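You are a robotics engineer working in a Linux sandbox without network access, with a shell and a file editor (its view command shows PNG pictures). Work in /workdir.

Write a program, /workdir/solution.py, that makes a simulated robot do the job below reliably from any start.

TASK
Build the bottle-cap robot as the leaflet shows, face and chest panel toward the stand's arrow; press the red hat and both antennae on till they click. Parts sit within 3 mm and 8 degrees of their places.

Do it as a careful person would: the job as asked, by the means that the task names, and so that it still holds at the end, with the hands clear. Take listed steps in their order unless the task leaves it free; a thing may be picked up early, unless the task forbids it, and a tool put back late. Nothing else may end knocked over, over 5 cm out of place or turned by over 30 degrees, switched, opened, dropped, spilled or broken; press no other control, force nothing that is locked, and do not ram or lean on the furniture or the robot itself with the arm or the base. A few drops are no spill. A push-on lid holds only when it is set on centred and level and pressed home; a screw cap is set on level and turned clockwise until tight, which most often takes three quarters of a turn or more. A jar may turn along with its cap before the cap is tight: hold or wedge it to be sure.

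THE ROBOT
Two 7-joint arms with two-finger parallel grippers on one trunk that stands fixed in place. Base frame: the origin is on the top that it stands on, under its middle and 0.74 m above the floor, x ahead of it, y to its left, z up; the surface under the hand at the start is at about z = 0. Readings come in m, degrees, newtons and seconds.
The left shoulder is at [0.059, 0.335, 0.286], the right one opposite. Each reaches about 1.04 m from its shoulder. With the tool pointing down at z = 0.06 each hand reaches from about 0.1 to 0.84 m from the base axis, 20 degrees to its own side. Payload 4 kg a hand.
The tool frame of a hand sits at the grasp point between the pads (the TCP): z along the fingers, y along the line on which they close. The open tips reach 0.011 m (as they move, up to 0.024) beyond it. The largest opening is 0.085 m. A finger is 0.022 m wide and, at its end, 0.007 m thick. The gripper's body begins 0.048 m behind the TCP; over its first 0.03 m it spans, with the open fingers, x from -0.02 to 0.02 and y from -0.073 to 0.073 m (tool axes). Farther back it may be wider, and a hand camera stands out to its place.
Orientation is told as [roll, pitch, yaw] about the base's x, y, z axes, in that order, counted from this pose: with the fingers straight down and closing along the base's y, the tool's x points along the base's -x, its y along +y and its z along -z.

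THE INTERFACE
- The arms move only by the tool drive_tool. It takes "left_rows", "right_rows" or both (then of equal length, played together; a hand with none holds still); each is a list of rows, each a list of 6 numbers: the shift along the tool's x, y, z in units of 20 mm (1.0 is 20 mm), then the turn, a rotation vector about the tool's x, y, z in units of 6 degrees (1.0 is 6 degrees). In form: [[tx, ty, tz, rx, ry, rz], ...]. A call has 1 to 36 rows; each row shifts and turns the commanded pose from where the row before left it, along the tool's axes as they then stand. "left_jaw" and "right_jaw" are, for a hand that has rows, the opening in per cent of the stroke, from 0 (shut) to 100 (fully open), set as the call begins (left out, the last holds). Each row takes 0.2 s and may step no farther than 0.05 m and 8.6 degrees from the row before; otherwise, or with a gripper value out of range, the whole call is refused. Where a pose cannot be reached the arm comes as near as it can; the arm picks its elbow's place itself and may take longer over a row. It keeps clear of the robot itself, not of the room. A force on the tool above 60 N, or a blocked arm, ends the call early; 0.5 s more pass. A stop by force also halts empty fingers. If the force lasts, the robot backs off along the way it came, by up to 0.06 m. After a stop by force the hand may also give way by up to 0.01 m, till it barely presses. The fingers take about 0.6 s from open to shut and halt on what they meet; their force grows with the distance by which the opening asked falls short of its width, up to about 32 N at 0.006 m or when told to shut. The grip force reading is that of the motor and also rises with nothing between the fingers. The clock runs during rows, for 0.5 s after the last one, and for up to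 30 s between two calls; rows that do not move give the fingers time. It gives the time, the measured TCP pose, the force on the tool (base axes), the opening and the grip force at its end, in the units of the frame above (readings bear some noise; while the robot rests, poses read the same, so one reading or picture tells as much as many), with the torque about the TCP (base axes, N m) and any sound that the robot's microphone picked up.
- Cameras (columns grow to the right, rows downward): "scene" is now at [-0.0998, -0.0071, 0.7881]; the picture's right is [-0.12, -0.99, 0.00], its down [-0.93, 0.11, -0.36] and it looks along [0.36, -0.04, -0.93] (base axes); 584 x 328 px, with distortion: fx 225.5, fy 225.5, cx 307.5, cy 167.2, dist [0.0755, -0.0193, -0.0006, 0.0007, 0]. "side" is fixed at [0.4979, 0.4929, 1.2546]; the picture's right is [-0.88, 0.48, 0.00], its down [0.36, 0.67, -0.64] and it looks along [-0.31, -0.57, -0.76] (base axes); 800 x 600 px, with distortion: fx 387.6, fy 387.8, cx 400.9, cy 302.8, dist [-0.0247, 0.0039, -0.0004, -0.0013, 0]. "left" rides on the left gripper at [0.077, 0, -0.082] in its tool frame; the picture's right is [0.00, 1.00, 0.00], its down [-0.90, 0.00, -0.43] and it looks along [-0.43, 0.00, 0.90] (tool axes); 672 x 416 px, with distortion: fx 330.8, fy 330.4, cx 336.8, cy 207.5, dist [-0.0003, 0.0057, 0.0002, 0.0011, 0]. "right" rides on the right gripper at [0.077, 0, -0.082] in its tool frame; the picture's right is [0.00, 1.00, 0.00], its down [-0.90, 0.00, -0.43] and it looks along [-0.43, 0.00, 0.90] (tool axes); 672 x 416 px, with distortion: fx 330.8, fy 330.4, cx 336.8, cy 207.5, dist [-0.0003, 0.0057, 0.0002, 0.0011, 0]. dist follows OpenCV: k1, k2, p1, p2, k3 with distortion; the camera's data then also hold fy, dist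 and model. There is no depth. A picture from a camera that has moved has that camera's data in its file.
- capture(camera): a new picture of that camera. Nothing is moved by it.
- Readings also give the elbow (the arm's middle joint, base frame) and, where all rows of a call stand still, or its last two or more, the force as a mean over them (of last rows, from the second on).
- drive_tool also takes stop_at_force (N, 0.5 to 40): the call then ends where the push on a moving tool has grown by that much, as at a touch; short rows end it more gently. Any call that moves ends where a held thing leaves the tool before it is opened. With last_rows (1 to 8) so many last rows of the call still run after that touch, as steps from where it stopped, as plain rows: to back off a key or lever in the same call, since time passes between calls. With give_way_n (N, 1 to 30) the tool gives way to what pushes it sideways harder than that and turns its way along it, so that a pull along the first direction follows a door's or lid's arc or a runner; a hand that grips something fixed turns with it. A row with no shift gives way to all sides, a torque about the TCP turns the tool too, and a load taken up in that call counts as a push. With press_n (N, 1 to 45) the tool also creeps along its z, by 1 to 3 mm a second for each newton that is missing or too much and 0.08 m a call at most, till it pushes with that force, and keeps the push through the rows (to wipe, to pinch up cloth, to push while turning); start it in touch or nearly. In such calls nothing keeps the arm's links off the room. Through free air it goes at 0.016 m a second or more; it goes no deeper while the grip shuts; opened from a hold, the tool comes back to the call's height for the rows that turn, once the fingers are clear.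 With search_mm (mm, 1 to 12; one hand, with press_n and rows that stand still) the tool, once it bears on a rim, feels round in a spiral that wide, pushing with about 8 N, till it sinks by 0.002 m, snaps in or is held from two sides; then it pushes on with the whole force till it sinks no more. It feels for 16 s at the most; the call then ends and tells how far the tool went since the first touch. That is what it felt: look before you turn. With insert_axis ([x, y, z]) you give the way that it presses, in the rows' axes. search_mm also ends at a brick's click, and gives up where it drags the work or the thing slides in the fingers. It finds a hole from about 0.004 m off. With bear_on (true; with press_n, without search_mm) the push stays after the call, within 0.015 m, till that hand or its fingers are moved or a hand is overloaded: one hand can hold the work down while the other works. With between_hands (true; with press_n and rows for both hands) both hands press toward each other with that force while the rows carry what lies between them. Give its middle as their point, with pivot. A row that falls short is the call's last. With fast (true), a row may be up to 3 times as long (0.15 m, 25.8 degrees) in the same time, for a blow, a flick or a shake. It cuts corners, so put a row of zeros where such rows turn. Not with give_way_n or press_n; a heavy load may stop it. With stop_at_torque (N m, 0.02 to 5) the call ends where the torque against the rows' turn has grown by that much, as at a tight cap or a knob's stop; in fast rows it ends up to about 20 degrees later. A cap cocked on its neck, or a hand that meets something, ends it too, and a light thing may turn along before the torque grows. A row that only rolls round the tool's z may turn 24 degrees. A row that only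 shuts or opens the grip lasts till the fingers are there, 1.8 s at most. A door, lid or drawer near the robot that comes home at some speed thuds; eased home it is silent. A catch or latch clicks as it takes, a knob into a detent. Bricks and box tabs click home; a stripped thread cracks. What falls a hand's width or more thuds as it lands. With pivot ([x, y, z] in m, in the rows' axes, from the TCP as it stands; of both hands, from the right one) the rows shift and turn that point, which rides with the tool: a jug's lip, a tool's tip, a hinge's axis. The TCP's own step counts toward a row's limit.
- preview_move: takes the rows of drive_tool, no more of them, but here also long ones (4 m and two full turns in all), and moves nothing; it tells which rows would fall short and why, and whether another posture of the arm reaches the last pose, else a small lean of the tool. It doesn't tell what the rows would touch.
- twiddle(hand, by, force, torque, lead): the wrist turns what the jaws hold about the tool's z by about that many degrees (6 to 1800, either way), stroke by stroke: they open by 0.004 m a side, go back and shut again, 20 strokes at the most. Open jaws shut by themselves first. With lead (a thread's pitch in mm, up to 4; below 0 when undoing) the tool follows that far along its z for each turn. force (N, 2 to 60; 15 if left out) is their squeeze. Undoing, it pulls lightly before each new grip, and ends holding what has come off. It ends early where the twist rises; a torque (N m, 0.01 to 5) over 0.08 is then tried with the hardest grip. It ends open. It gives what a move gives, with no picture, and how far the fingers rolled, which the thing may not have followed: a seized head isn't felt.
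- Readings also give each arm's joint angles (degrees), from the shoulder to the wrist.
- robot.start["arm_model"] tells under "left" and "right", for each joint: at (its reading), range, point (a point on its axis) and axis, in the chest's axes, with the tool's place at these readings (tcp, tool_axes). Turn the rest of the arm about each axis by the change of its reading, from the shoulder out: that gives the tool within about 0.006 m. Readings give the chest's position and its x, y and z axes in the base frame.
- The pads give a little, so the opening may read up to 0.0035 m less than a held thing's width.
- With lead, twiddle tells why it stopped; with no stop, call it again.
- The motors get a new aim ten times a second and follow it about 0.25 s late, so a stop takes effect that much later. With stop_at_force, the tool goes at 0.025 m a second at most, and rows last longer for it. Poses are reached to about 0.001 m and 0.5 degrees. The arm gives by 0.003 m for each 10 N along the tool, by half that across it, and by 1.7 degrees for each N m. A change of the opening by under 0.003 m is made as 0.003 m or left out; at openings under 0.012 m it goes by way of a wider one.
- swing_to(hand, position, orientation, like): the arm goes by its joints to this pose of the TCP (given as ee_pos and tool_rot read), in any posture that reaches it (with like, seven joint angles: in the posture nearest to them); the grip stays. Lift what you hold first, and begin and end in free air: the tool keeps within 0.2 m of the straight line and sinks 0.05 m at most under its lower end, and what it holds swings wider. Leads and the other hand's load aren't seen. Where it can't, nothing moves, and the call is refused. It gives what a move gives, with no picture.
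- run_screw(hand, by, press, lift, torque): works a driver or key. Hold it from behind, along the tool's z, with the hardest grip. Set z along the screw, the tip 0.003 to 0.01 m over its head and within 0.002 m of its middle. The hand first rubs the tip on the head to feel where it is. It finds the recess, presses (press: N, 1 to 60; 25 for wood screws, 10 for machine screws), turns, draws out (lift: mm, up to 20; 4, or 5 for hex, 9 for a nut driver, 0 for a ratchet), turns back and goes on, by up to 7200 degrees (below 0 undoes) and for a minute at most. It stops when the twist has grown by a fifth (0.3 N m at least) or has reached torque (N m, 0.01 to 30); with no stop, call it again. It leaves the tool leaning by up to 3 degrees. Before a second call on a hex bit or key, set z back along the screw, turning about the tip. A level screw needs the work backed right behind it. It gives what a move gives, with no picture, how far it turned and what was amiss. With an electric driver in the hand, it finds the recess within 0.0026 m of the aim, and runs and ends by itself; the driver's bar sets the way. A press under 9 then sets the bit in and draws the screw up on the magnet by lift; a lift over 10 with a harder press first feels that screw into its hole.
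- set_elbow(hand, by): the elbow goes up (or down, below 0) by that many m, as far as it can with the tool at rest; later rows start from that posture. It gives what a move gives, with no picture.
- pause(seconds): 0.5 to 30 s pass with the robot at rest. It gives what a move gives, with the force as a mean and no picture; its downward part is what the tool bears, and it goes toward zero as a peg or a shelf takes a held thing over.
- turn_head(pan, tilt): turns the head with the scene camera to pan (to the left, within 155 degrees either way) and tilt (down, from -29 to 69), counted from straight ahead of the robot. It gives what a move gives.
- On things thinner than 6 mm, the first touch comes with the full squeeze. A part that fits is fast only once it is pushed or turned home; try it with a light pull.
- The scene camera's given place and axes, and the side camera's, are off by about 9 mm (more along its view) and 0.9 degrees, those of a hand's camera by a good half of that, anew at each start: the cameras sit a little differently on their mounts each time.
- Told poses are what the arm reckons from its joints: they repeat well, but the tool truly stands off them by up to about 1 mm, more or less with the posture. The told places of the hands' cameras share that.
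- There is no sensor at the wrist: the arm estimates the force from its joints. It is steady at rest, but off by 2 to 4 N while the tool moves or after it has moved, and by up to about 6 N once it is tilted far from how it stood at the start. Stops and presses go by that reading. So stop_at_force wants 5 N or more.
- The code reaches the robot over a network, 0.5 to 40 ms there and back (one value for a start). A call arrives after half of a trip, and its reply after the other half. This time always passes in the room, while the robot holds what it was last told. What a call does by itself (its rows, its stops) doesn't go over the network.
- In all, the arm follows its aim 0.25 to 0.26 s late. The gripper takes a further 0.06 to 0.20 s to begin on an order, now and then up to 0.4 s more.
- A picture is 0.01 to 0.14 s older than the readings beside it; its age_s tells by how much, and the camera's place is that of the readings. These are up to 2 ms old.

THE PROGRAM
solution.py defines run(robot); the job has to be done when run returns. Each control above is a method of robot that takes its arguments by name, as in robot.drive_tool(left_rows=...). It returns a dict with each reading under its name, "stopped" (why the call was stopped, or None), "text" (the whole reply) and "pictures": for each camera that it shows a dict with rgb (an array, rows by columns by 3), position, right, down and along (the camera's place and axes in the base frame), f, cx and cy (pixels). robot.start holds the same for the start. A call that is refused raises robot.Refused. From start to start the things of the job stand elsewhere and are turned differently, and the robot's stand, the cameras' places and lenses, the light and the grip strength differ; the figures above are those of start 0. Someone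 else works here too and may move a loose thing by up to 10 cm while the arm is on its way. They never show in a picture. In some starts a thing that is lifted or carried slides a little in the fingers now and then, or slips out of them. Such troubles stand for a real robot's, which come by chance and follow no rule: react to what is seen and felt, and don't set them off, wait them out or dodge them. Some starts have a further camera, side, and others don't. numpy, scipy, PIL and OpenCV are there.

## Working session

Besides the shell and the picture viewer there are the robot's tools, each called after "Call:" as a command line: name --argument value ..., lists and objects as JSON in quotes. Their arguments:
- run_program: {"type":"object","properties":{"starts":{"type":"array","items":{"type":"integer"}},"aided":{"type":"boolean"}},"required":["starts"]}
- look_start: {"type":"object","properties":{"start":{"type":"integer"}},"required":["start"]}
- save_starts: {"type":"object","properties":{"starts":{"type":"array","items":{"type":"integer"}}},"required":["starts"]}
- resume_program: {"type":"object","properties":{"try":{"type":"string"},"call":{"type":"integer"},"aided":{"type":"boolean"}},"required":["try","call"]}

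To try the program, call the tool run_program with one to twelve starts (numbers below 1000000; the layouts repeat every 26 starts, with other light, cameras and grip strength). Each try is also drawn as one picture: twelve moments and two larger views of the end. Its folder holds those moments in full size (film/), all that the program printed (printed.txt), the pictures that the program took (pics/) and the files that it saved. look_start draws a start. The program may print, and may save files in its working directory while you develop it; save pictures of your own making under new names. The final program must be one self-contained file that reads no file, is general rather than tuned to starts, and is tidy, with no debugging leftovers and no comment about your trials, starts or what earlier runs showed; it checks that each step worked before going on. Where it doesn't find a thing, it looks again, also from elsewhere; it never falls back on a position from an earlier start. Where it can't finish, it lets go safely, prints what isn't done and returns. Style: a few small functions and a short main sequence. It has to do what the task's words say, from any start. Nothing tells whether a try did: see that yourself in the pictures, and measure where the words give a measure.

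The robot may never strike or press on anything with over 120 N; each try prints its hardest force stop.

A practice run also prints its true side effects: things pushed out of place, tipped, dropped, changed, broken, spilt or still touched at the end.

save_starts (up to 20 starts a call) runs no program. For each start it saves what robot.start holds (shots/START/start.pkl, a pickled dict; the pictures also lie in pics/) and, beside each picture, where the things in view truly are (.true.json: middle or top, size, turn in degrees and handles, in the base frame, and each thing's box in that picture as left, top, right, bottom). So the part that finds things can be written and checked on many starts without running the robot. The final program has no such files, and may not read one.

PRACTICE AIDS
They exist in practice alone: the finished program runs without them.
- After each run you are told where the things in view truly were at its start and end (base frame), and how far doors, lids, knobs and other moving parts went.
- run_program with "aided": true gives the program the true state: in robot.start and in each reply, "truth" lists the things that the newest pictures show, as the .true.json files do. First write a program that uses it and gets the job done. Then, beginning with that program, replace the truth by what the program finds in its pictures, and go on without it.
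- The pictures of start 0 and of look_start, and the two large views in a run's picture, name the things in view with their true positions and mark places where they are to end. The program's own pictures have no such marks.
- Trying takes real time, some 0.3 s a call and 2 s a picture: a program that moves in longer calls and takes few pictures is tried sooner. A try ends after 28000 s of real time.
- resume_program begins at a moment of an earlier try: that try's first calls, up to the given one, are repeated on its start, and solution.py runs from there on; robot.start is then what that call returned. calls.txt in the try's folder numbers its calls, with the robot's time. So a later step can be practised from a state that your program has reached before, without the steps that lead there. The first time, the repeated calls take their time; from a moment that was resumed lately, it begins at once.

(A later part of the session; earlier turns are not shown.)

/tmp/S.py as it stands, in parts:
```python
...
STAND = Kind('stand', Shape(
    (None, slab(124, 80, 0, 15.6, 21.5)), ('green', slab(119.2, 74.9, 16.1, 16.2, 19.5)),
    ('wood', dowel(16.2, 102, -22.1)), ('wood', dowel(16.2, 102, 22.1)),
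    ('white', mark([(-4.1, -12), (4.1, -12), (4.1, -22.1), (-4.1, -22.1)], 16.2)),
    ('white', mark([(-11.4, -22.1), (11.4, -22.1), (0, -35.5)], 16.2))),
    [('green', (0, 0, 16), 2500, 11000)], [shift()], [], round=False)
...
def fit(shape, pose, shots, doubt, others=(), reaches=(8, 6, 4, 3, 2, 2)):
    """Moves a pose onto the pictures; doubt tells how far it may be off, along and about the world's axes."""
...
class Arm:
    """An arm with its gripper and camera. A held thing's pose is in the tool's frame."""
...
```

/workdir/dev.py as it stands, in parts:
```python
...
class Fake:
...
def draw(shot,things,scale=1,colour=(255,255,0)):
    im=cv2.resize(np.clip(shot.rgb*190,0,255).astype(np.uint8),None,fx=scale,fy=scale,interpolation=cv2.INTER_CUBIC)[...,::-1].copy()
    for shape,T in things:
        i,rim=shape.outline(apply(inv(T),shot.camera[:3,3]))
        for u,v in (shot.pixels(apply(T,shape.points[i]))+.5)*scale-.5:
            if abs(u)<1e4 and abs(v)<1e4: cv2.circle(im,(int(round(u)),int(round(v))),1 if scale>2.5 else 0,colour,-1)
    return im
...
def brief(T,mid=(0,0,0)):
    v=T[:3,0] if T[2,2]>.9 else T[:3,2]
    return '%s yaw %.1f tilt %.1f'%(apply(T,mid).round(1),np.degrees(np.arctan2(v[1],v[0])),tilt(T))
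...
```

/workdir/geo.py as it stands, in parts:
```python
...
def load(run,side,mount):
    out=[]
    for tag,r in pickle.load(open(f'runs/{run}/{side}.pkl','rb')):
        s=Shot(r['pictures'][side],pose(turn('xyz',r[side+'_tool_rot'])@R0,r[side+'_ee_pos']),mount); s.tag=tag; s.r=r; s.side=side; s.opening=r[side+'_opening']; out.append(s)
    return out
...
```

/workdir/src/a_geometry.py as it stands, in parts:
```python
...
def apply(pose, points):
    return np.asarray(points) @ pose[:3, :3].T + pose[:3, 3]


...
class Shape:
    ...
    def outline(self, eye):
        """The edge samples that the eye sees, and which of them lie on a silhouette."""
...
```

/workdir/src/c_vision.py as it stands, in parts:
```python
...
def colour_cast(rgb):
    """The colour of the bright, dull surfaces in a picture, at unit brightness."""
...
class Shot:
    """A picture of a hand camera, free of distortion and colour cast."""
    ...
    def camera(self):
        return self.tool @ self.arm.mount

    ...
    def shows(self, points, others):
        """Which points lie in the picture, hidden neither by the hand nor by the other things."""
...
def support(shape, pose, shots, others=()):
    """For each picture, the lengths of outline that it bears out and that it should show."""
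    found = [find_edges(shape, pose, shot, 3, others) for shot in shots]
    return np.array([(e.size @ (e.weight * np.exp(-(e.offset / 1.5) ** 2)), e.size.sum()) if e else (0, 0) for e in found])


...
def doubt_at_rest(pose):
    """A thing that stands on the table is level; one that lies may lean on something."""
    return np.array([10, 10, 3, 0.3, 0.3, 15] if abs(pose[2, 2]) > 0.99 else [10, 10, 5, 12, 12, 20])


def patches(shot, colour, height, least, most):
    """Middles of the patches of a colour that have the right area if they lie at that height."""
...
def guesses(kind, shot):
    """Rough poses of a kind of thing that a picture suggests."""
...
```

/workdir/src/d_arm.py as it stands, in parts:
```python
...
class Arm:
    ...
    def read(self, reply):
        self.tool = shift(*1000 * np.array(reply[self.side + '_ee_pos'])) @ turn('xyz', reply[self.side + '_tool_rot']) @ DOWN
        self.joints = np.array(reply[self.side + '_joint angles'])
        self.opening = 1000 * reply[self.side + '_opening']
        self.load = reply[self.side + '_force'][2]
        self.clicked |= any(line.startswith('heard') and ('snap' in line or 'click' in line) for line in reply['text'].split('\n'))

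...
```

```bash
cd /workdir && ls && wc -l src/* && cat src/a_geometry.py src/b_parts.py
```

```text
alltruth.py
crop.py
dev.py
g1.py
g2.py
g3.py
g4.py
g5.py
g6.py
geo.py
lib0.py
lib1.py
mont.py
mounts0.pkl
pics
runs
shots
solution.py
src
start0
t1.py
topview.py
truth.txt
v
vis0.py
  158 src/a_geometry.py
  137 src/b_parts.py
  227 src/c_vision.py
  107 src/d_arm.py
  629 total
"""Builds the bottle-cap robot on its stand, in the order of the leaflet.

Things are found by fitting their outlines to the pictures of the hand cameras. Each part is
measured in the fingers, together with its seat, just before it goes on, and looked at afterwards.
Lengths are in mm and angles in degrees; a pose is a 4 x 4 matrix in the base frame.
"""
import copy
from collections import namedtuple
from dataclasses import dataclass
from functools import lru_cache
from itertools import product

import cv2
import numpy as np
from numpy.linalg import inv, norm
from scipy.spatial import ConvexHull
from scipy.spatial.transform import Rotation


class Snag(Exception):
    """An attempt went wrong; the step may be tried again."""


# ---------------------------------------------------------------- geometry

def shift(x=0, y=0, z=0):
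    pose = np.eye(4)
    pose[:3, 3] = x, y, z
    return pose


def turn(axes, angles):
    pose = np.eye(4)
    pose[:3, :3] = Rotation.from_euler(axes, angles, degrees=True).as_matrix()
    return pose


def twist(change):
    """The pose for a small shift and a rotation vector, six numbers in all."""
    pose = shift(*change[:3])
    pose[:3, :3] = cv2.Rodrigues(np.radians(change[3:]))[0]
    return pose


def apply(pose, points):
    return np.asarray(points) @ pose[:3, :3].T + pose[:3, 3]


def raised(pose, height):
    return shift(z=height) @ pose


def between(a, b):
    """The rotation vector that turns pose a into pose b, in a's axes."""
    return Rotation.from_matrix(a[:3, :3].T @ b[:3, :3]).as_rotvec(degrees=True)


def unit(vectors):
    return vectors / np.maximum(norm(vectors, axis=-1, keepdims=True), 1e-12)


def ramp(value, zero, one):
    return np.clip((value - zero) / (one - zero), 0, 1)


def lathe(*profile, x=0, y=0, sides=24):
    """Corners of a round solid from (radius, height) pairs."""
    angles = np.arange(sides) * 2 * np.pi / sides
    ring = np.c_[np.cos(angles), np.sin(angles)] * 2 / (1 + np.cos(np.pi / sides))
    return np.vstack([np.c_[ring * radius + (x, y), np.full(sides, z)] for radius, z in profile])


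def slab(width, depth, bottom, top, corner=0, x=0, y=0):
    """Corners of a box whose upright edges may be rounded."""
    arc = np.radians(np.linspace(0, 90, 7))
    quarter = np.c_[width / 2 - corner + corner * np.cos(arc), depth / 2 - corner + corner * np.sin(arc)]
    return np.array([[x + a * u, y + b * v, z] for (u, v), a, b, z in product(quarter, (1, -1), (1, -1), (bottom, top))])


def mark(outline, z):
    """A flat mark or hole, seen only from above."""
    outline = np.asarray(outline, float)[:, :2]
    return np.vstack([np.c_[outline, np.full(len(outline), z + 0.02)], [*outline.mean(0), z + 0.1]])


def disc(radius, z, x=0, y=0):
    return mark(lathe((radius, 0), x=x, y=y, sides=16), z)


def dowel(bottom, top, x=0):
    return lathe((3, bottom), (3, top - 3), (1.8, top - 0.4), x=x, sides=12)


def edge_samples(hull, pitch):
    """Rows of point, direction, the normals of both faces and length, along a hull's edges."""
    normals = hull.equations[:, :3]
    for face, (triangle, neighbours) in enumerate(zip(hull.simplices, hull.neighbors)):
        for corner, other in enumerate(neighbours):
            if other > face and normals[face] @ normals[other] < 1 - 1e-7:
                a, b = hull.points[np.delete(triangle, corner)]
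                count = max(1, round(norm(b - a) / pitch))
                for part in (np.arange(count) + 0.5) / count:
                    yield [*(a + part * (b - a)), *unit(b - a), *normals[face], *normals[other], norm(b - a) / count]


class Shape:
    """A rigid form made of (colour, corners) convex solids; those of colour None aren't looked for."""

    def __init__(self, *solids, pitch=2.5):
        hulls = [ConvexHull(corners) for _, corners in solids]
        planes = [np.unique(hull.equations.round(6), axis=0) for hull in hulls]
        self.planes = np.vstack(planes)
        self.first_plane = np.cumsum([0] + [len(p) for p in planes[:-1]])
        edges = [np.array(list(edge_samples(hull, pitch))) for hull in hulls]
        counts = [len(e) for e in edges]
        self.points, self.along, self.face_a, self.face_b, self.length = np.split(np.vstack(edges), [3, 6, 9, 12], axis=1)
        self.colour = np.repeat([colour or '' for colour, _ in solids], counts)
        self.inside = 0.8 * self.points + 0.2 * np.repeat([e[:, :3].mean(0) for e in edges], counts, axis=0)
        self.corners = np.vstack([hull.points[hull.vertices] for hull in hulls])
        skin = np.vstack([self.corners, self.points])
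        self.skin = skin[np.unique(np.round(skin / 2), axis=0, return_index=True)[1]]
        self.low, self.high = self.corners.min(0), self.corners.max(0)
        self.middle, self.radius = (self.low + self.high) / 2, norm(self.high - self.low) / 2

    def distance(self, points, far):
        """The least distance of points from the shape (below 0 inside it), but at most far."""
        points = points[((points > self.low - far) & (points < self.high + far)).all(1)]
        if not len(points):
            return far
        over = points @ self.planes[:, :3].T + self.planes[:, 3]
        return min(far, np.maximum.reduceat(over, self.first_plane, axis=1).min())

    def hides(self, eye, points, grow):
        """Which of the points the shape, grown by so much, hides from the eye."""
        rate = (points - eye) @ self.planes[:, :3].T + 1e-12
        crossing = (grow - self.planes[:, :3] @ eye - self.planes[:, 3]) / rate
        enter = np.maximum.reduceat(np.where(rate < 0, crossing, 0), self.first_plane, axis=1)
        leave = np.minimum.reduceat(np.where(rate > 0, crossing, 1), self.first_plane, axis=1)
        return (np.minimum(leave, 1) - np.maximum(enter, 0) > 0.004).any(1)

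    def outline(self, eye):
        """The edge samples that the eye sees, and which of them lie on a silhouette."""
        a, b = (((eye - self.points) * face).sum(1) > 0 for face in (self.face_a, self.face_b))
        sharp = (self.face_a * self.face_b).sum(1) < 0.5
        seen = np.flatnonzero(((a != b) | (a & sharp)) & (self.colour != ''))
        seen = seen[~self.hides(eye, self.points[seen], -0.03)]
        return seen, (a != b)[seen]


def gap(a, pose_a, b, pose_b, far=20):
    """The distance between two placed shapes, but at most far."""
    b_in_a = inv(pose_a) @ pose_b
    middle = apply(b_in_a, b.middle)
    if norm(middle - np.clip(middle, a.low, a.high)) > b.radius + far:
        return far
    return min(a.distance(apply(b_in_a, b.skin), far), b.distance(apply(inv(b_in_a), a.skin), far))


# ---------------------------------------------------------------- the hand and the kit

def fingertip(opening):
    """How far the tips reach beyond the tool point."""
    return np.sqrt(54 ** 2 - (opening - 13) ** 2 / 4) - 29.8


@lru_cache(maxsize=None)
def hand_shape(opening):
    pad, tip = opening / 2, fingertip(opening)
    finger = [(pad, tip), (pad + 7, tip), (pad + 13, tip - 11), (pad + 15, tip - 40), (pad, tip - 40)]
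    links = [(pad + 2, tip - 42), (pad + 20, tip - 38), (pad + 34, tip - 48), (50 + pad / 2, -58), (50 + pad / 2, -85), (8, -48), (8, -85)]
    solids = [np.array([[x, side * y, z] for x in (-half, half) for y, z in profile])
              for half, profile in ((11, finger), (19, links)) for side in (1, -1)]
    palm, cable = slab(40, 70, -85, -48), slab(24, 40, -125, -75, x=-44)
    cameras = [slab(39, 46, -118, -72, x=81), slab(50, 96, -175, -118, x=58)]
    wrist = lathe((38, -78), (48, -160), (48, -360), sides=12)
    return Shape(*[(None, corners) for corners in (*solids, palm, cable, *cameras, wrist)], pitch=8)


Grip = namedtuple('Grip', 'pose width cost')   # the tool's pose in the part's frame


def grips(width, angle, tip_x, tip_z, cost):
    """The grips, camera to either side, with the tool tilted by angle from the part's downward axis."""
    tips = shift(tip_x, 0, tip_z) @ turn('y', -angle)
    return [Grip(tips @ turn('xz', (180, camera)) @ shift(z=-fingertip(width)), width, cost) for camera in (0, 180)]


def top_grips(width, lowest, angles=(0, 15, 25, 35)):
    """Grips from above, the fingers' lowest corner at the given height."""
    return [g for angle in angles for g in grips(width, angle, 0, lowest + 11 * np.sin(np.radians(angle)), angle / 20)]


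def side_grips(width, height, bite, angles=(45, 60, 75, 90, 105, 120, 135), cost=0):
    """Grips for a lying part: a corner of the pads goes bite past its axis, the contact centred at height."""
    found = []
    for angle in angles:
        slope = np.radians(min(angle, 180 - angle))
        corner = (min(bite * np.tan(slope), 22 * np.sin(slope)) - bite / np.tan(slope)) / 2
        along = (corner - 11 * np.sin(slope)) * (1 if angle <= 90 else -1)
        found += grips(width, angle, bite - 11 * np.cos(slope), height + along, cost + abs(angle - 45) / 60)
    return found


@dataclass(eq=False)
class Kind:
    name: str
    shape: Shape
    seeds: list    # (colour, middle, least and greatest area) of patches that give it away
    rests: list    # the poses in which it may lie on the table
    grips: list
    round: bool = True


@dataclass(eq=False)
class Thing:
    kind: Kind
    pose: np.ndarray

    @property
    def middle(self):
        return apply(self.pose, self.kind.shape.middle)


def lying(tilt, height):
    return shift(z=height) @ turn('y', tilt)


def cap(name, colour, radius, height, lowest):
    shape = Shape((colour, lathe((radius - 0.8, 0), (radius, 1), (radius, height - 1.3), (radius - 1, height - 0.2))),
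                  ('hole', disc(3.75, height - 0.2)))
    return Kind(name, shape, [(colour, (0, 0, height / 2), radius ** 2, 8 * radius ** 2)], [shift(), lying(90, radius)],
                top_grips(2 * radius, lowest) + side_grips(2 * radius, height / 2, 9, cost=1))


def facing(corners):
    """A mark put on the front (-y) of a part."""
    return apply(turn('x', 90), corners)


STAND = Kind('stand', Shape(
    (None, slab(124, 80, 0, 15.6, 21.5)), ('green', slab(119.2, 74.9, 16.1, 16.2, 19.5)),
    ('wood', dowel(16.2, 102, -22.1)), ('wood', dowel(16.2, 102, 22.1)),
    ('white', mark([(-4.1, -12), (4.1, -12), (4.1, -22.1), (-4.1, -22.1)], 16.2)),
    ('white', mark([(-11.4, -22.1), (11.4, -22.1), (0, -35.5)], 16.2))),
    [('green', (0, 0, 16), 2500, 11000)], [shift()], [], round=False)
TRAY = Kind('tray', Shape(
    ('wood', slab(306, 216, 0, 0.1, 12)),
    *[(None, slab(306, 4, 0, 14, y=y)) for y in (-106, 106)], *[(None, slab(4, 216, 0, 14, x=x)) for x in (-151, 151)],
    *[('wood', slab(side, side, 4, top, x=x, y=-55)) for x, side, top in ((-115, 23.3, 28), (-55, 23.3, 28), (0, 15.7, 15.7), (50.5, 15.7, 15.7))],
    pitch=4), [('wood', (0, 0, 4), 30000, 80000)], [shift()], [], round=False)
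WIDE_CAP = cap('wide cap', 'black', 19, 14, 4)
BLUE_LEG = cap('blue leg piece', 'blue', 15, 24, 9)
ORANGE_LEG = cap('orange leg piece', 'orange', 15, 24, 9)
NECK = cap('neck cap', 'purple', 15, 12, 2.5)
BODY = Kind('body', Shape(
    ('yellow', np.vstack([slab(70, 36.2, 0, 60, 1.5), slab(75, 41.2, 2.5, 57.5, 4)])),
    ('wood', slab(132.2, 21.8, 60, 65)), ('wood', dowel(65, 127)),
    ('hole', disc(6.9, 65, -53.2)), ('hole', disc(6.9, 65, 53.2)),
    ('black', facing(mark(slab(59, 44.2, 0, 1, 4, y=28.4), 20.6)))),
    [('yellow', (0, 0, 35), 700, 7000)], [shift()],
    grips(42, 0, 26, 45, 0) + grips(42, 15, -14, 45, 0.3) + grips(42, 30, -14, 45, 1.5), round=False)
HEAD = Kind('head', Shape(
    ('white', slab(60.2, 42, 0, 40)), ('hole', disc(3.75, 40)), ('hole', disc(2.75, 40, -22.1)), ('hole', disc(2.75, 40, 22.1)),
    ('blue', facing(disc(8.2, 21, -12.5, 20.3))), ('blue', facing(disc(8.2, 21, 12.5, 20.3)))),
    [('white', (0, 0, 30), 1500, 6000), ('blue', (-12.5, -21, 20.3), 15, 250)], [shift()], top_grips(42, 19), round=False)
HAT = Kind('hat', Shape(('red', lathe((11, 0), (8.1, 16.2), (6.9, 17.7)))),
           [('red', (0, 0, 8), 150, 800)], [shift(), lying(100, 10.8)], top_grips(20.5, 2.5) + side_grips(20, 8, 6, cost=1))
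ARM = Kind('arm', Shape(
    ('red', lathe((2.6, 0), (3.6, 1), (5.5, 7.7), (6.05, 15.4))), ('white', lathe((6.05, 15.4), (6.05, 50.2))),
    ('red', lathe((14, 50.2), (14, 61), (13, 62)))),
    [('red', (0, 0, 56), 200, 1200)], [shift(), lying(79.5, 4), lying(105, 29)],
    top_grips(28, 52) + side_grips(28, 56, 8, (30, 45, 60, 75, 90, 105, 120, 135)))
ANTENNA = Kind('antenna', Shape(
    ('wood', lathe((1.3, 0), (2.1, 1.5), (2.1, 8.5), sides=12)), ('green', lathe((5.8, 8.5), (5.8, 24.6), (2.9, 30.7))),
    ('red', lathe(*[(5.85 * np.sin(a), 35.8 + 5.85 * np.cos(a)) for a in np.linspace(0.15, np.pi - 0.15, 8)], sides=16))),
    [('green', (0, 0, 18), 60, 450)], [lying(90, 5.8), lying(112, 14), lying(68, 0)],
    side_grips(11.6, 21.5, 4.8, (45,)) + side_grips(11.6, 19, 4.8, cost=0.5))

# A part's seat is given in the frame of its base. It slides there from the height entry and is
# let go one of drops above the seat.
Step = namedtuple('Step', 'kind base seat entry drops clicks')
DOWELS, ARM_HOLES = (-22.1, 22.1), (-53.2, 53.2)
STEPS = [
    *[Step(WIDE_CAP, STAND, shift(x, 0, 18), 102, (8, 12, 16, 22), False) for x in DOWELS],
    *[Step(BLUE_LEG, STAND, shift(x, 0, 32), 102, (0.5, 6, 14), False) for x in DOWELS],
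    *[Step(ORANGE_LEG, STAND, shift(x, 0, 56), 102, (0.5, 6, 14), False) for x in DOWELS],
    Step(BODY, STAND, shift(z=80), 102, (0,), False),
    *[Step(ARM, BODY, shift(x, 0, 14.8), 65, (0.5, 4, 9, 15, 22), False) for x in ARM_HOLES],
    Step(NECK, BODY, shift(z=65), 127, (0.5, 4, 10), False),
    Step(HEAD, BODY, shift(z=77), 127, (0,), False),
    Step(HAT, HEAD, shift(z=40), 50, (1.5, 3), True),
    *[Step(ANTENNA, HEAD, shift(x, 0, 31.5), 40, (1.5, 3, 4.5), True) for x in DOWELS],
]
```

```bash
cd /workdir && cat src/c_vision.py
```

```text
# ---------------------------------------------------------------- seeing

HUES = {'red': (0, 12, 0.5), 'orange': (25, 10, 0.55), 'yellow': (46, 8, 0.6), 'green': (125, 28, 0.3),
        'blue': (221, 14, 0.45), 'purple': (277, 20, 0.33), 'wood': (34, 14, 0.22)}   # hue, its spread, least saturation
Edges = namedtuple('Edges', 'points found normal offset weight size')


def colour_cast(rgb):
    """The colour of the bright, dull surfaces in a picture, at unit brightness."""
    smooth = cv2.blur(rgb.astype(np.float32), (5, 5))
    _, saturation, value = cv2.split(cv2.cvtColor(smooth, cv2.COLOR_RGB2HSV))
    bright = (value >= np.percentile(value, 45)) & (value <= max(245, np.percentile(value, 55)))
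    white = np.median(smooth[bright & (saturation <= np.median(saturation[bright]))], axis=0)
    return white / white.max()


def sample(image, pixels):
    pixels = pixels.astype(np.float32)
    return cv2.remap(image, pixels[..., 0], pixels[..., 1], cv2.INTER_LINEAR, borderMode=cv2.BORDER_CONSTANT)


class Shot:
    """A picture of a hand camera, free of distortion and colour cast."""

    def __init__(self, picture, arm):
        self.arm, self.tool, self.hand = arm, arm.tool, hand_shape(round(arm.opening))
        self.focal, self.centre = np.array([picture['f'], picture['fy']]), np.array([picture['cx'], picture['cy']])
        lens = np.array([[picture['f'], 0, picture['cx']], [0, picture['fy'], picture['cy']], [0, 0, 1]])
        self.size = picture['rgb'].shape[1::-1]
        grid = cv2.initUndistortRectifyMap(lens, np.array(picture['dist'], float), None, lens, self.size, cv2.CV_32FC1)
        rgb = cv2.remap(picture['rgb'].astype(np.float32), *grid, cv2.INTER_CUBIC, borderMode=cv2.BORDER_REPLICATE)
        rgb /= np.median(arm.casts, axis=0).astype(np.float32)
        self.rgb = rgb / np.float32(np.percentile(rgb.max(2), 75))
        self.hsv = cv2.split(cv2.cvtColor(np.maximum(cv2.GaussianBlur(self.rgb, (0, 0), 0.7), 0.004), cv2.COLOR_RGB2HSV))
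        self.maps = {}
        self.held = [(arm.held.kind.shape, arm.tool @ arm.held.pose, 2)] if arm.held else []

    @property
    def camera(self):
        return self.tool @ self.arm.mount

    def in_hand(self):
        """The same picture, with the tool's frame for the world's."""
        shot = copy.copy(self)
        shot.tool, shot.held = np.eye(4), []
        return shot

    def pixels(self, points, camera=None):
        seen = apply(inv(self.camera if camera is None else camera), points)
        return seen[..., :2] / np.maximum(seen[..., 2:], 1) * self.focal + self.centre

    def map(self, colour):
        """How much each pixel looks like the colour, from 0 to 1."""
        if colour not in self.maps:
            hue, saturation, value = self.hsv
            if colour in HUES:
                middle, spread, least = HUES[colour]
                like = ramp(abs((hue - middle + 180) % 360 - 180), spread + 6, spread - 2) * ramp(saturation, least - 0.12, least + 0.03)
            elif colour == 'white':
                like = ramp(saturation, 0.28, 0.12) * ramp(value, 0.25, 0.45)
            else:
                like = ramp(value, 0.6, 0.35) if colour == 'black' else np.full_like(value, 0.5)
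            self.maps[colour] = like
        return self.maps[colour]

    def shows(self, points, others):
        """Which points lie in the picture, hidden neither by the hand nor by the other things."""
        pixels, eye = self.pixels(points), self.camera[:3, 3]
        free = ((pixels > 3) & (pixels < np.subtract(self.size, 4))).all(1)
        for shape, pose, grow in [(self.hand, self.tool, 1.5), *self.held, *[(t.kind.shape, t.pose, 0.5) for t in others]]:
            rays, middle = unit(points - eye), apply(pose, shape.middle) - eye
            near = free & (middle @ middle - (rays @ middle) ** 2 < (shape.radius + grow) ** 2)
            if near.any():
                back = inv(pose)
                free[near] = ~shape.hides(apply(back, eye), apply(back, points[near]), grow)
        return free


def find_edges(shape, pose, shot, reach, others):
    """Looks across the expected outline, up to reach pixels, for the picture's edges."""
    index, rim = shape.outline(apply(inv(pose), shot.camera[:3, 3]))
    shown = shot.shows(apply(pose, shape.points[index]), others)
    index, rim = index[shown], rim[shown]
    if len(index) < 4:
        return None
    points = shape.points[index]
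    at, ahead, out = (shot.pixels(apply(pose, points + 0.1 * way))
                      for way in (0, shape.along[index], unit(shape.face_a[index] + shape.face_b[index])))
    tangent = unit(ahead - at)
    normal = tangent[:, ::-1] * (1, -1)
    normal *= np.where(((out - at) * normal).sum(1, keepdims=True) < 0, -1, 1)
    steps = np.arange(-reach - 2, reach + 2.1, 0.5)
    lines = at[:, None] + steps[:, None] * normal[:, None]
    profile = sum(sample(shot.rgb, lines + k * tangent[:, None]) for k in (-1, 0, 1)) / 3
    slope = norm(profile[:, 5:-3] - profile[:, 3:-5], axis=2)
    like = np.zeros(lines.shape[:2])
    for colour in set(shape.colour[index]):
        rows = shape.colour[index] == colour
        like[rows] = sample(shot.map(colour), lines[rows])
    fitting = (0.15 + like[:, :-8]) * np.where(rim[:, None], 1.25 - like[:, 8:], 0.25 + like[:, 8:])
    peak = np.pad((slope[:, 1:-1] >= slope[:, :-2]) & (slope[:, 1:-1] > slope[:, 2:]), ((0, 0), (1, 1)))
    merit = np.sqrt(slope) * fitting * peak * np.exp(-0.8 * (steps[4:-4] / reach) ** 2)
    rows, best = np.arange(len(index)), np.clip(merit.argmax(1), 1, merit.shape[1] - 2)
    before, top, after = (slope[rows, best + k] for k in (-1, 0, 1))
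    offset = steps[4:-4][best] + 0.25 * np.clip((before - after) / np.minimum(before - 2 * top + after, -1e-9), -2, 2)
    weight = ramp(top, 0.015, 0.07) * ramp(fitting[rows, best], 0.1, 0.55) * peak[rows, best]
    size = np.minimum(norm(ahead - at, axis=1) * shape.length[index, 0] * 10 / 3, 1) * np.where(rim, 1, 0.4)
    return Edges(points, at + offset[:, None] * normal, normal, offset, weight, size)


def misses(edges, pixels, reach):
    """Weighted distances of the pixels from the edges that were found."""
    trust = edges.weight * edges.size / (1 + (3 * edges.offset / reach) ** 2)
    return ((pixels - edges.found) * edges.normal).sum(1) * np.sqrt(trust)


def improve(misfit, guess):
    """One Gauss-Newton step."""
    now = misfit(guess)
    slopes = np.array([misfit(guess + step) - now for step in np.eye(len(guess)) * 1e-4]).T / 1e-4
    return guess - np.linalg.lstsq(slopes, now, rcond=None)[0]


def fit(shape, pose, shots, doubt, others=(), reaches=(8, 6, 4, 3, 2, 2)):
    """Moves a pose onto the pictures; doubt tells how far it may be off, along and about the world's axes."""
    middle = shift(*apply(pose, shape.middle))
    rest, change = inv(middle) @ pose, np.zeros(6)
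    for reach in reaches:
        found = [(shot, find_edges(shape, pose, shot, reach, others)) for shot in shots]

        def misfit(x):
            trial = middle @ twist(x) @ rest
            return np.concatenate([x / doubt, *[misses(e, shot.pixels(apply(trial, e.points)), reach) for shot, e in found if e]])
        change = improve(misfit, change)
        pose = middle @ twist(change) @ rest
    return pose


def support(shape, pose, shots, others=()):
    """For each picture, the lengths of outline that it bears out and that it should show."""
    found = [find_edges(shape, pose, shot, 3, others) for shot in shots]
    return np.array([(e.size @ (e.weight * np.exp(-(e.offset / 1.5) ** 2)), e.size.sum()) if e else (0, 0) for e in found])


def evidence(lengths):
    return (lengths[:, 0] - 0.3 * lengths[:, 1]).clip(-10).sum()


def confirmed(lengths, times=1):
    return ((lengths[:, 0] > 0.42 * lengths[:, 1]) & (lengths[:, 0] > 6)).sum() >= times


def doubt_at_rest(pose):
    """A thing that stands on the table is level; one that lies may lean on something."""
    return np.array([10, 10, 3, 0.3, 0.3, 15] if abs(pose[2, 2]) > 0.99 else [10, 10, 5, 12, 12, 20])


def patches(shot, colour, height, least, most):
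    """Middles of the patches of a colour that have the right area if they lie at that height."""
    _, _, stats, middles = cv2.connectedComponentsWithStats((shot.map(colour) > 0.5).astype(np.uint8))
    for area, middle in zip(stats[1:, 4], middles[1:]):
        ray = shot.camera[:3, :3] @ [*(middle - shot.centre) / shot.focal, 1]
        depth = (height - shot.camera[2, 3]) / min(ray[2], -1e-6)
        point = shot.camera[:3, 3] + depth * ray
        if least < area * depth ** 2 / shot.focal.prod() / norm(ray) < most and -80 < point[0] < 560 and abs(point[1]) < 800:
            yield point


def likeness(shape, poses, shot):
    """How well the colours of the picture agree with each of many poses."""
    total = 0
    for colour in set(shape.colour) - {'', 'hole'}:
        probes = shape.inside[shape.colour == colour]
        probes = probes[np.linspace(0, len(probes) - 1, 40).astype(int)]
        total += sample(shot.map(colour), shot.pixels(probes @ poses[:, :3, :3].transpose(0, 2, 1) + poses[:, None, :3, 3])).mean(1)
    return total


def guesses(kind, shot):
    """Rough poses of a kind of thing that a picture suggests."""
    for (colour, seed, least, most), rest in product(kind.seeds, kind.rests):
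        seed = apply(rest, seed)
        upright = kind.round and abs(rest[2, 2]) > 0.99
        turned = np.array([turn('z', yaw) @ shift(-seed[0], -seed[1], 2) @ rest for yaw in range(0, 360, 360 if upright else 10)])
        slips = [0] if kind.round else np.linspace(-0.2, 0.2, 5) * kind.shape.radius
        for x, y, _ in patches(shot, colour, seed[2] + 2, least, most):
            poses = np.concatenate([shift(x + dx, y + dy) @ turned for dx, dy in product(slips, slips)])
            best = poses[likeness(kind.shape, poses, shot).argmax()]
            yield best
            if not kind.round:
                yield best @ turn('z', 180)


def detect(kind, shots, others=(), times=2):
    """Things of a kind that at least so many pictures show, each with its evidence."""
    found = []
    for shot in shots:
        for pose in guesses(kind, shot):
            pose = fit(kind.shape, pose, [shot], doubt_at_rest(pose), others, (12, 8, 5, 3))
            known = any(norm(Thing(kind, pose).middle - t.middle) < 5 and norm(pose[:3, 1 + kind.round] - t.pose[:3, 1 + kind.round]) < 0.2
                        for _, t in found)
            if not known and confirmed(support(kind.shape, pose, [shot], others)):
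                pose = fit(kind.shape, pose, shots, doubt_at_rest(pose), others)
                lengths = support(kind.shape, pose, shots, others)
                if confirmed(lengths, times):
                    found.append((evidence(lengths), Thing(kind, pose)))
    return sorted(found, key=lambda pair: -pair[0])


def calibrate(arm, sightings):
    """Finds how the camera really sits on the hand, from (picture, pose of the stand in it) pairs."""
    stand, mount = sightings[-1][1], arm.mount
    found = [(shot, find_edges(STAND.shape, pose, shot, 2, ())) for shot, pose in sightings]
    doubt = np.array([10, 10, 10, 1, 1, 1] + [30, 30, 1e3, 0.1, 0.1, 10] + [0.4] * 3 * len(found))

    def misfit(x):
        pose = stand @ twist(x[6:12])
        views = [misses(e, shot.pixels(apply(pose, e.points), shift(*sway) @ shot.tool @ mount @ twist(x[:6])), 2)
                 for (shot, e), sway in zip(found, x[12:].reshape(-1, 3))]
        return np.concatenate([x / doubt, pose[2, :2] / 0.002, [pose[2, 3] / 0.1], *views])
    change = np.zeros(len(doubt))
    for _ in range(4):
        change = improve(misfit, change)
    arm.mount = mount @ twist(change[:6])
    return stand @ twist(change[6:12])
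```

```bash
cd /workdir && cat src/d_arm.py dev.py t1.py
```

```text
# ---------------------------------------------------------------- one arm

LINKS = (0, 420.8, 0, 314.3, 0, 309.5, 0)
JOINT_LIMITS = np.array([168, 120, 168, 143, 168, 112, 168])
PARKED = np.array([0, -24, 0, 123, 0, -20, 0])
DOWN = turn('y', 180)


class Arm:
    """An arm with its gripper and camera. A held thing's pose is in the tool's frame."""

    def __init__(self, robot, side):
        self.robot, self.side = robot, side
        self.signs = np.array([1, 1, -1, 1, -1, 1, -1]) if side == 'right' else np.array([-1, 1, 1, 1, 1, 1, 1])
        self.shoulder = np.array([60, -330 * self.signs[0], 285.7])
        self.held, self.width, self.clicked = None, 0, False
        self.read(robot.start)
        self.aim = self.tool
        picture = robot.start['pictures'][side]
        camera = shift(*1000 * np.array(picture['position']))
        camera[:3, :3] = Rotation.from_matrix(np.c_[picture['right'], picture['down'], picture['along']]).as_matrix()
        self.mount = inv(self.tool) @ camera
        self.casts = [colour_cast(picture['rgb'])]

    def read(self, reply):
        self.tool = shift(*1000 * np.array(reply[self.side + '_ee_pos'])) @ turn('xyz', reply[self.side + '_tool_rot']) @ DOWN
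        self.joints = np.array(reply[self.side + '_joint angles'])
        self.opening = 1000 * reply[self.side + '_opening']
        self.load = reply[self.side + '_force'][2]
        self.clicked |= any(line.startswith('heard') and ('snap' in line or 'click' in line) for line in reply['text'].split('\n'))

    def frames(self, joints):
        """The poses at the end of each link; the last is the tool's."""
        frames = [shift(*self.shoulder)]
        for axis, angle, length in zip('zyzyzyz', joints * self.signs + (0, 0, 0, 0, 0, 0, 180), LINKS):
            frames.append(frames[-1] @ turn(axis, angle) @ shift(z=length))
        return frames

    def solve(self, tool):
        """The joint angles for a tool pose, elbow up."""
        upper, fore, hand = LINKS[1::2]
        x, y, z = apply(tool, (0, 0, -hand)) - self.shoulder
        bend = np.arccos(np.clip((x * x + y * y + z * z - upper ** 2 - fore ** 2) / (2 * upper * fore), -1, 1))
        lift = np.arctan2(np.hypot(x, y), z) - np.arctan2(fore * np.sin(bend), upper + fore * np.cos(bend))
        bearing, lift, bend = np.degrees([np.arctan2(y, x), lift, bend])
        wrist = turn('ZY', (bearing, lift + bend)).T @ tool
        roll, pitch, spin = np.degrees([np.arctan2(wrist[1, 2], wrist[0, 2]), np.arccos(np.clip(wrist[2, 2], -1, 1)),
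                                        np.arctan2(-wrist[2, 1], wrist[2, 0])])
        if abs(roll) > 120:
            roll, pitch, spin = roll % 360 - 180, -pitch, spin % 360 - 180
        return np.array([bearing, lift, 0, bend, roll, pitch, spin]) * self.signs

    def reaches(self, tool):
        joints = self.solve(tool)
        return (abs(joints) < JOINT_LIMITS).all() and joints[3] > 15 and abs(joints[5]) > 8

    def settle(self, reply, aim):
        """Takes in a reply, and notices a held part that has gone."""
        self.read(reply)
        self.aim = self.tool if reply['stopped'] else aim
        if self.held and self.opening < self.width - 5:
            name, self.held = self.held.kind.name, None
            raise Snag(f'the {name} slipped out of the fingers')

    def swing(self, tool):
        """Goes by the joints; False if the robot won't."""
        try:
            reply = self.robot.swing_to(hand=self.side, position=(tool[:3, 3] / 1000).tolist(), like=self.solve(tool).tolist(),
                                        orientation=Rotation.from_matrix((tool @ DOWN)[:3, :3]).as_euler('xyz', degrees=True).tolist())
        except self.robot.Refused:
            return False
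        self.settle(reply, tool)
        if norm(self.tool[:3, 3] - tool[:3, 3]) > 10:
            raise Snag(f'the {self.side} arm was held up')
        return True

    def push(self, tool, speed, **options):
        """Aims along a straight line at speed (mm/s); gives the distance by which the tool fell short."""
        way, rotation = tool[:3, 3] - self.aim[:3, 3], between(self.aim, tool)
        count = int(np.clip(np.ceil(max(norm(way) / (0.2 * speed), norm(rotation) / 6)), 1, 36))
        rows = [[*(way @ (self.aim @ twist([0, 0, 0, *rotation * k / count]))[:3, :3] / count / 20).tolist(), *(rotation / count / 6).tolist()]
                for k in range(count)]
        self.settle(self.robot.drive_tool(**{self.side + '_rows': rows}, **options), tool)
        return norm(self.tool[:3, 3] - tool[:3, 3])

    def glide(self, tool, speed=120):
        """A straight move through free air."""
        for _ in range(3):
            if self.push(tool, speed) < 2.5:
                return
            self.aim = self.tool
        raise Snag(f'the {self.side} arm fell short')

    def jaws(self, opening):
        if opening:
            self.held = None
        reply = self.robot.drive_tool(**{self.side + '_rows': [[0] * 6] * 3, self.side + '_jaw': float(min(100, opening / 0.85))})
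        self.settle(reply, self.aim)

    def look(self):
        self.settle(self.robot.pause(seconds=0.5), self.aim)
        picture = self.robot.capture(camera=self.side)['pictures'][self.side]
        if len(self.casts) < 9:
            self.casts.append(colour_cast(picture['rgb']))
        return Shot(picture, self)


"""offline helpers"""
import sys,glob,pickle,time,json,os,types
import numpy as np,cv2
np.set_printoptions(suppress=True,precision=2,linewidth=200)
def source(): return ''.join(open(f).read() for f in sorted(glob.glob('/workdir/src/[a-y]_*.py')))
S=types.ModuleType('S'); sys.modules['S']=S
open('/tmp/S.py','w').write(source()); exec(compile(source(),'/tmp/S.py','exec'),S.__dict__)
globals().update({k:v for k,v in S.__dict__.items() if not k.startswith('__')})
class Fake:
    def __init__(s,start): s.start=start
def draw(shot,things,scale=1,colour=(255,255,0)):
    im=cv2.resize(np.clip(shot.rgb*190,0,255).astype(np.uint8),None,fx=scale,fy=scale,interpolation=cv2.INTER_CUBIC)[...,::-1].copy()
    for shape,T in things:
        i,rim=shape.outline(apply(inv(T),shot.camera[:3,3]))
        for u,v in (shot.pixels(apply(T,shape.points[i]))+.5)*scale-.5:
            if abs(u)<1e4 and abs(v)<1e4: cv2.circle(im,(int(round(u)),int(round(v))),1 if scale>2.5 else 0,colour,-1)
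    return im
def zoom(shot,shape,T,size=450,pad=1.25):
    c=shot.pixels(apply(T,shape.corners)); ww=max(np.ptp(c,axis=0).max()*pad,40); c=(c.max(0)+c.min(0))/2; sc=size/ww
    return cv2.getRectSubPix(draw(shot,[(shape,T)],sc),(size,size),tuple(map(float,np.round(c*sc))))[::-1,::-1].copy()
def sheet(ims,out,cols=3):
    ims=list(ims)
    while len(ims)%cols: ims.append(ims[0]*0)
    cv2.imwrite(out,np.vstack([np.hstack(ims[k:k+cols]) for k in range(0,len(ims),cols)]))
def tilt(T): return np.degrees(np.arccos(np.clip(T[2,2],-1,1)))
def brief(T,mid=(0,0,0)):
    v=T[:3,0] if T[2,2]>.9 else T[:3,2]
    return '%s yaw %.1f tilt %.1f'%(apply(T,mid).round(1),np.degrees(np.arctan2(v[1],v[0])),tilt(T))
KINDS=[STAND,TRAY,WIDE_CAP,BLUE_LEG,ORANGE_LEG,NECK,BODY,HEAD,HAT,ARM,ANTENNA]
TRUE={'robot stand':STAND,'wide bottle cap':WIDE_CAP,'blue leg piece':BLUE_LEG,'orange leg piece':ORANGE_LEG,'bottle cap':NECK,'robot body':BODY,'robot head':HEAD,'toothpaste cap':HAT,'robot arm':ARM,'antenna':ANTENNA}
from dev import *
st=pickle.load(open('shots/0/start.pkl','rb'))
A=Arm(Fake(st),'right'); shots=[]
for tag,r in pickle.load(open('runs/007_start0/right.pkl','rb')):
    A.read(r); 
    if len(A.casts)<9: A.casts.append(colour_cast(r['pictures']['right']['rgb']))
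    shots.append(Shot(r['pictures']['right'],A))
    if len(shots)<4: print(norm(A.frames(A.joints)[-1]-A.tool),A.solve(A.tool),A.joints)
print(np.array(A.casts))
t=time.time(); sg=[]
for s in shots[:6]:
    d=detect(STAND,[s],times=1); print([(round(e),brief(x.pose)) for e,x in d]); sg.append((s,d[0][1].pose))
print(brief(calibrate(A,sg)),A.mount[:3,3],time.time()-t)
use=[shots[i] for i in (6,8,9,11,20)]
al=[]
for k in KINDS:
    t=time.time(); d=detect(k,use); print(k.name,round(time.time()-t,1))
    for e,x in d: l=support(k.shape,x.pose,use); print('    ',round(e),brief(x.pose,k.shape.middle),(l[:,0]/(l[:,1]+1e-9)),l[:,1].round()); al.append((k.shape,x.pose))
sheet([draw(s,al,1.3)[::-1,::-1] for s in use],'v/a.png',2)
```

```bash
cd /workdir && cat > t2.py <<'EOF'
from dev import *
st=pickle.load(open('shots/0/start.pkl','rb'))
A=Arm(Fake(st),'right'); shots=[]
for tag,r in pickle.load(open('runs/007_start0/right.pkl','rb')):
    A.read(r); 
    if len(A.casts)<9: A.casts.append(colour_cast(r['pictures']['right']['rgb']))
    shots.append(Shot(r['pictures']['right'],A))
    print(len(shots)-1,tag,brief(A.tool), A.opening)
s=shots[0]
print(list(patches(s,'green',18,0,1e9))[:10])
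gs=list(guesses(STAND,s)); 
for g in gs:
    print(brief(g)); 
    i,rim=STAND.shape.outline(apply(inv(g),s.camera[:3,3])); print(len(i), s.shows(apply(g,STAND.shape.points[i]),()).sum())
    p=fit(STAND.shape,g,[s],doubt_at_rest(g),(),(12,8,5,3)); print(brief(p),support(STAND.shape,p,[s]))
cv2.imwrite('v/a.png',draw(s,[(STAND.shape,g) for g in gs[:1]],2))
EOF
python3 t2.py
```

```text
0 stand [308.4  47.5 176.6] yaw -90.3 tilt 164.7 85.1
1 stand [308.4 -18.6 143.8] yaw 90.2 tilt 160.5 85.1
2 stand [333.2  36.8 174.8] yaw -14.1 tilt 179.6 85.1
3 stand [349.7  78.9 163.7] yaw -134.7 tilt 165.5 85.1
4 stand [307.6  73.5 172.3] yaw -91.6 tilt 175.6 85.1
5 stand [286.3  49.9 174.4] yaw 149.8 tilt 179.8 85.1
6 body [ 294.  -189.7  193.7] yaw -50.3 tilt 165.7 85.1
7 body [ 332.1 -209.7  204.5] yaw 90.0 tilt 179.4 85.1
8 body [ 321.7 -235.6  206.4] yaw -0.4 tilt 164.7 85.1
9 body [ 379.6 -235.3  199.1] yaw -179.2 tilt 170.6 85.1
10 body [ 350.3 -266.6  202. ] yaw 120.2 tilt 175.3 85.1
11 body [ 297.  -295.3  188.1] yaw 59.5 tilt 160.6 85.1
12 head [ 313.3 -417.4  119.6] yaw 59.4 tilt 160.6 85.1
13 head [ 334.  -384.1  101.3] yaw 88.7 tilt 175.4 85.1
14 head [ 323.4 -382.2  100.5] yaw 1.0 tilt 174.7 85.1
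15 parts [ 258.9 -369.9   99.5] yaw 26.8 tilt 179.6 85.1
16 parts [ 269.3 -384.    78.8] yaw 134.7 tilt 160.7 85.1
17 parts [ 228.1 -412.7   68.3] yaw 110.1 tilt 150.4 85.1
18 parts [ 256.3 -300.3  125.2] yaw -178.9 tilt 175.6 85.1
19 arm [ 235.5 -159.1  119.7] yaw -100.0 tilt 160.5 85.1
20 ant [  86.6 -176.3   89.8] yaw -119.7 tilt 160.7 85.1
21 shut [ 300.  -199.9  249.4] yaw 90.3 tilt 179.9 0.0
22 jaw15 [ 300.  -199.9  249.4] yaw 89.9 tilt 179.9 12.9
23 jaw35 [ 299.8 -200.   249.7] yaw 89.9 tilt 179.9 29.9
24 jaw50 [ 299.8 -200.   249.7] yaw 89.9 tilt 179.9 42.8
25 jaw100 [ 299.8 -200.   249.7] yaw 89.9 tilt 179.9 85.1
[array([304.54,  29.86,  18.  ])]
[304.5  29.9   2. ] yaw 0.0 tilt 0.0
357 0
[304.5  29.9   2. ] yaw 0.0 tilt 0.0 [[0 0]]
[304.5  29.9   2. ] yaw 180.0 tilt 0.0
357 0
[304.5  29.9   2. ] yaw 180.0 tilt 0.0 [[0 0]]
```

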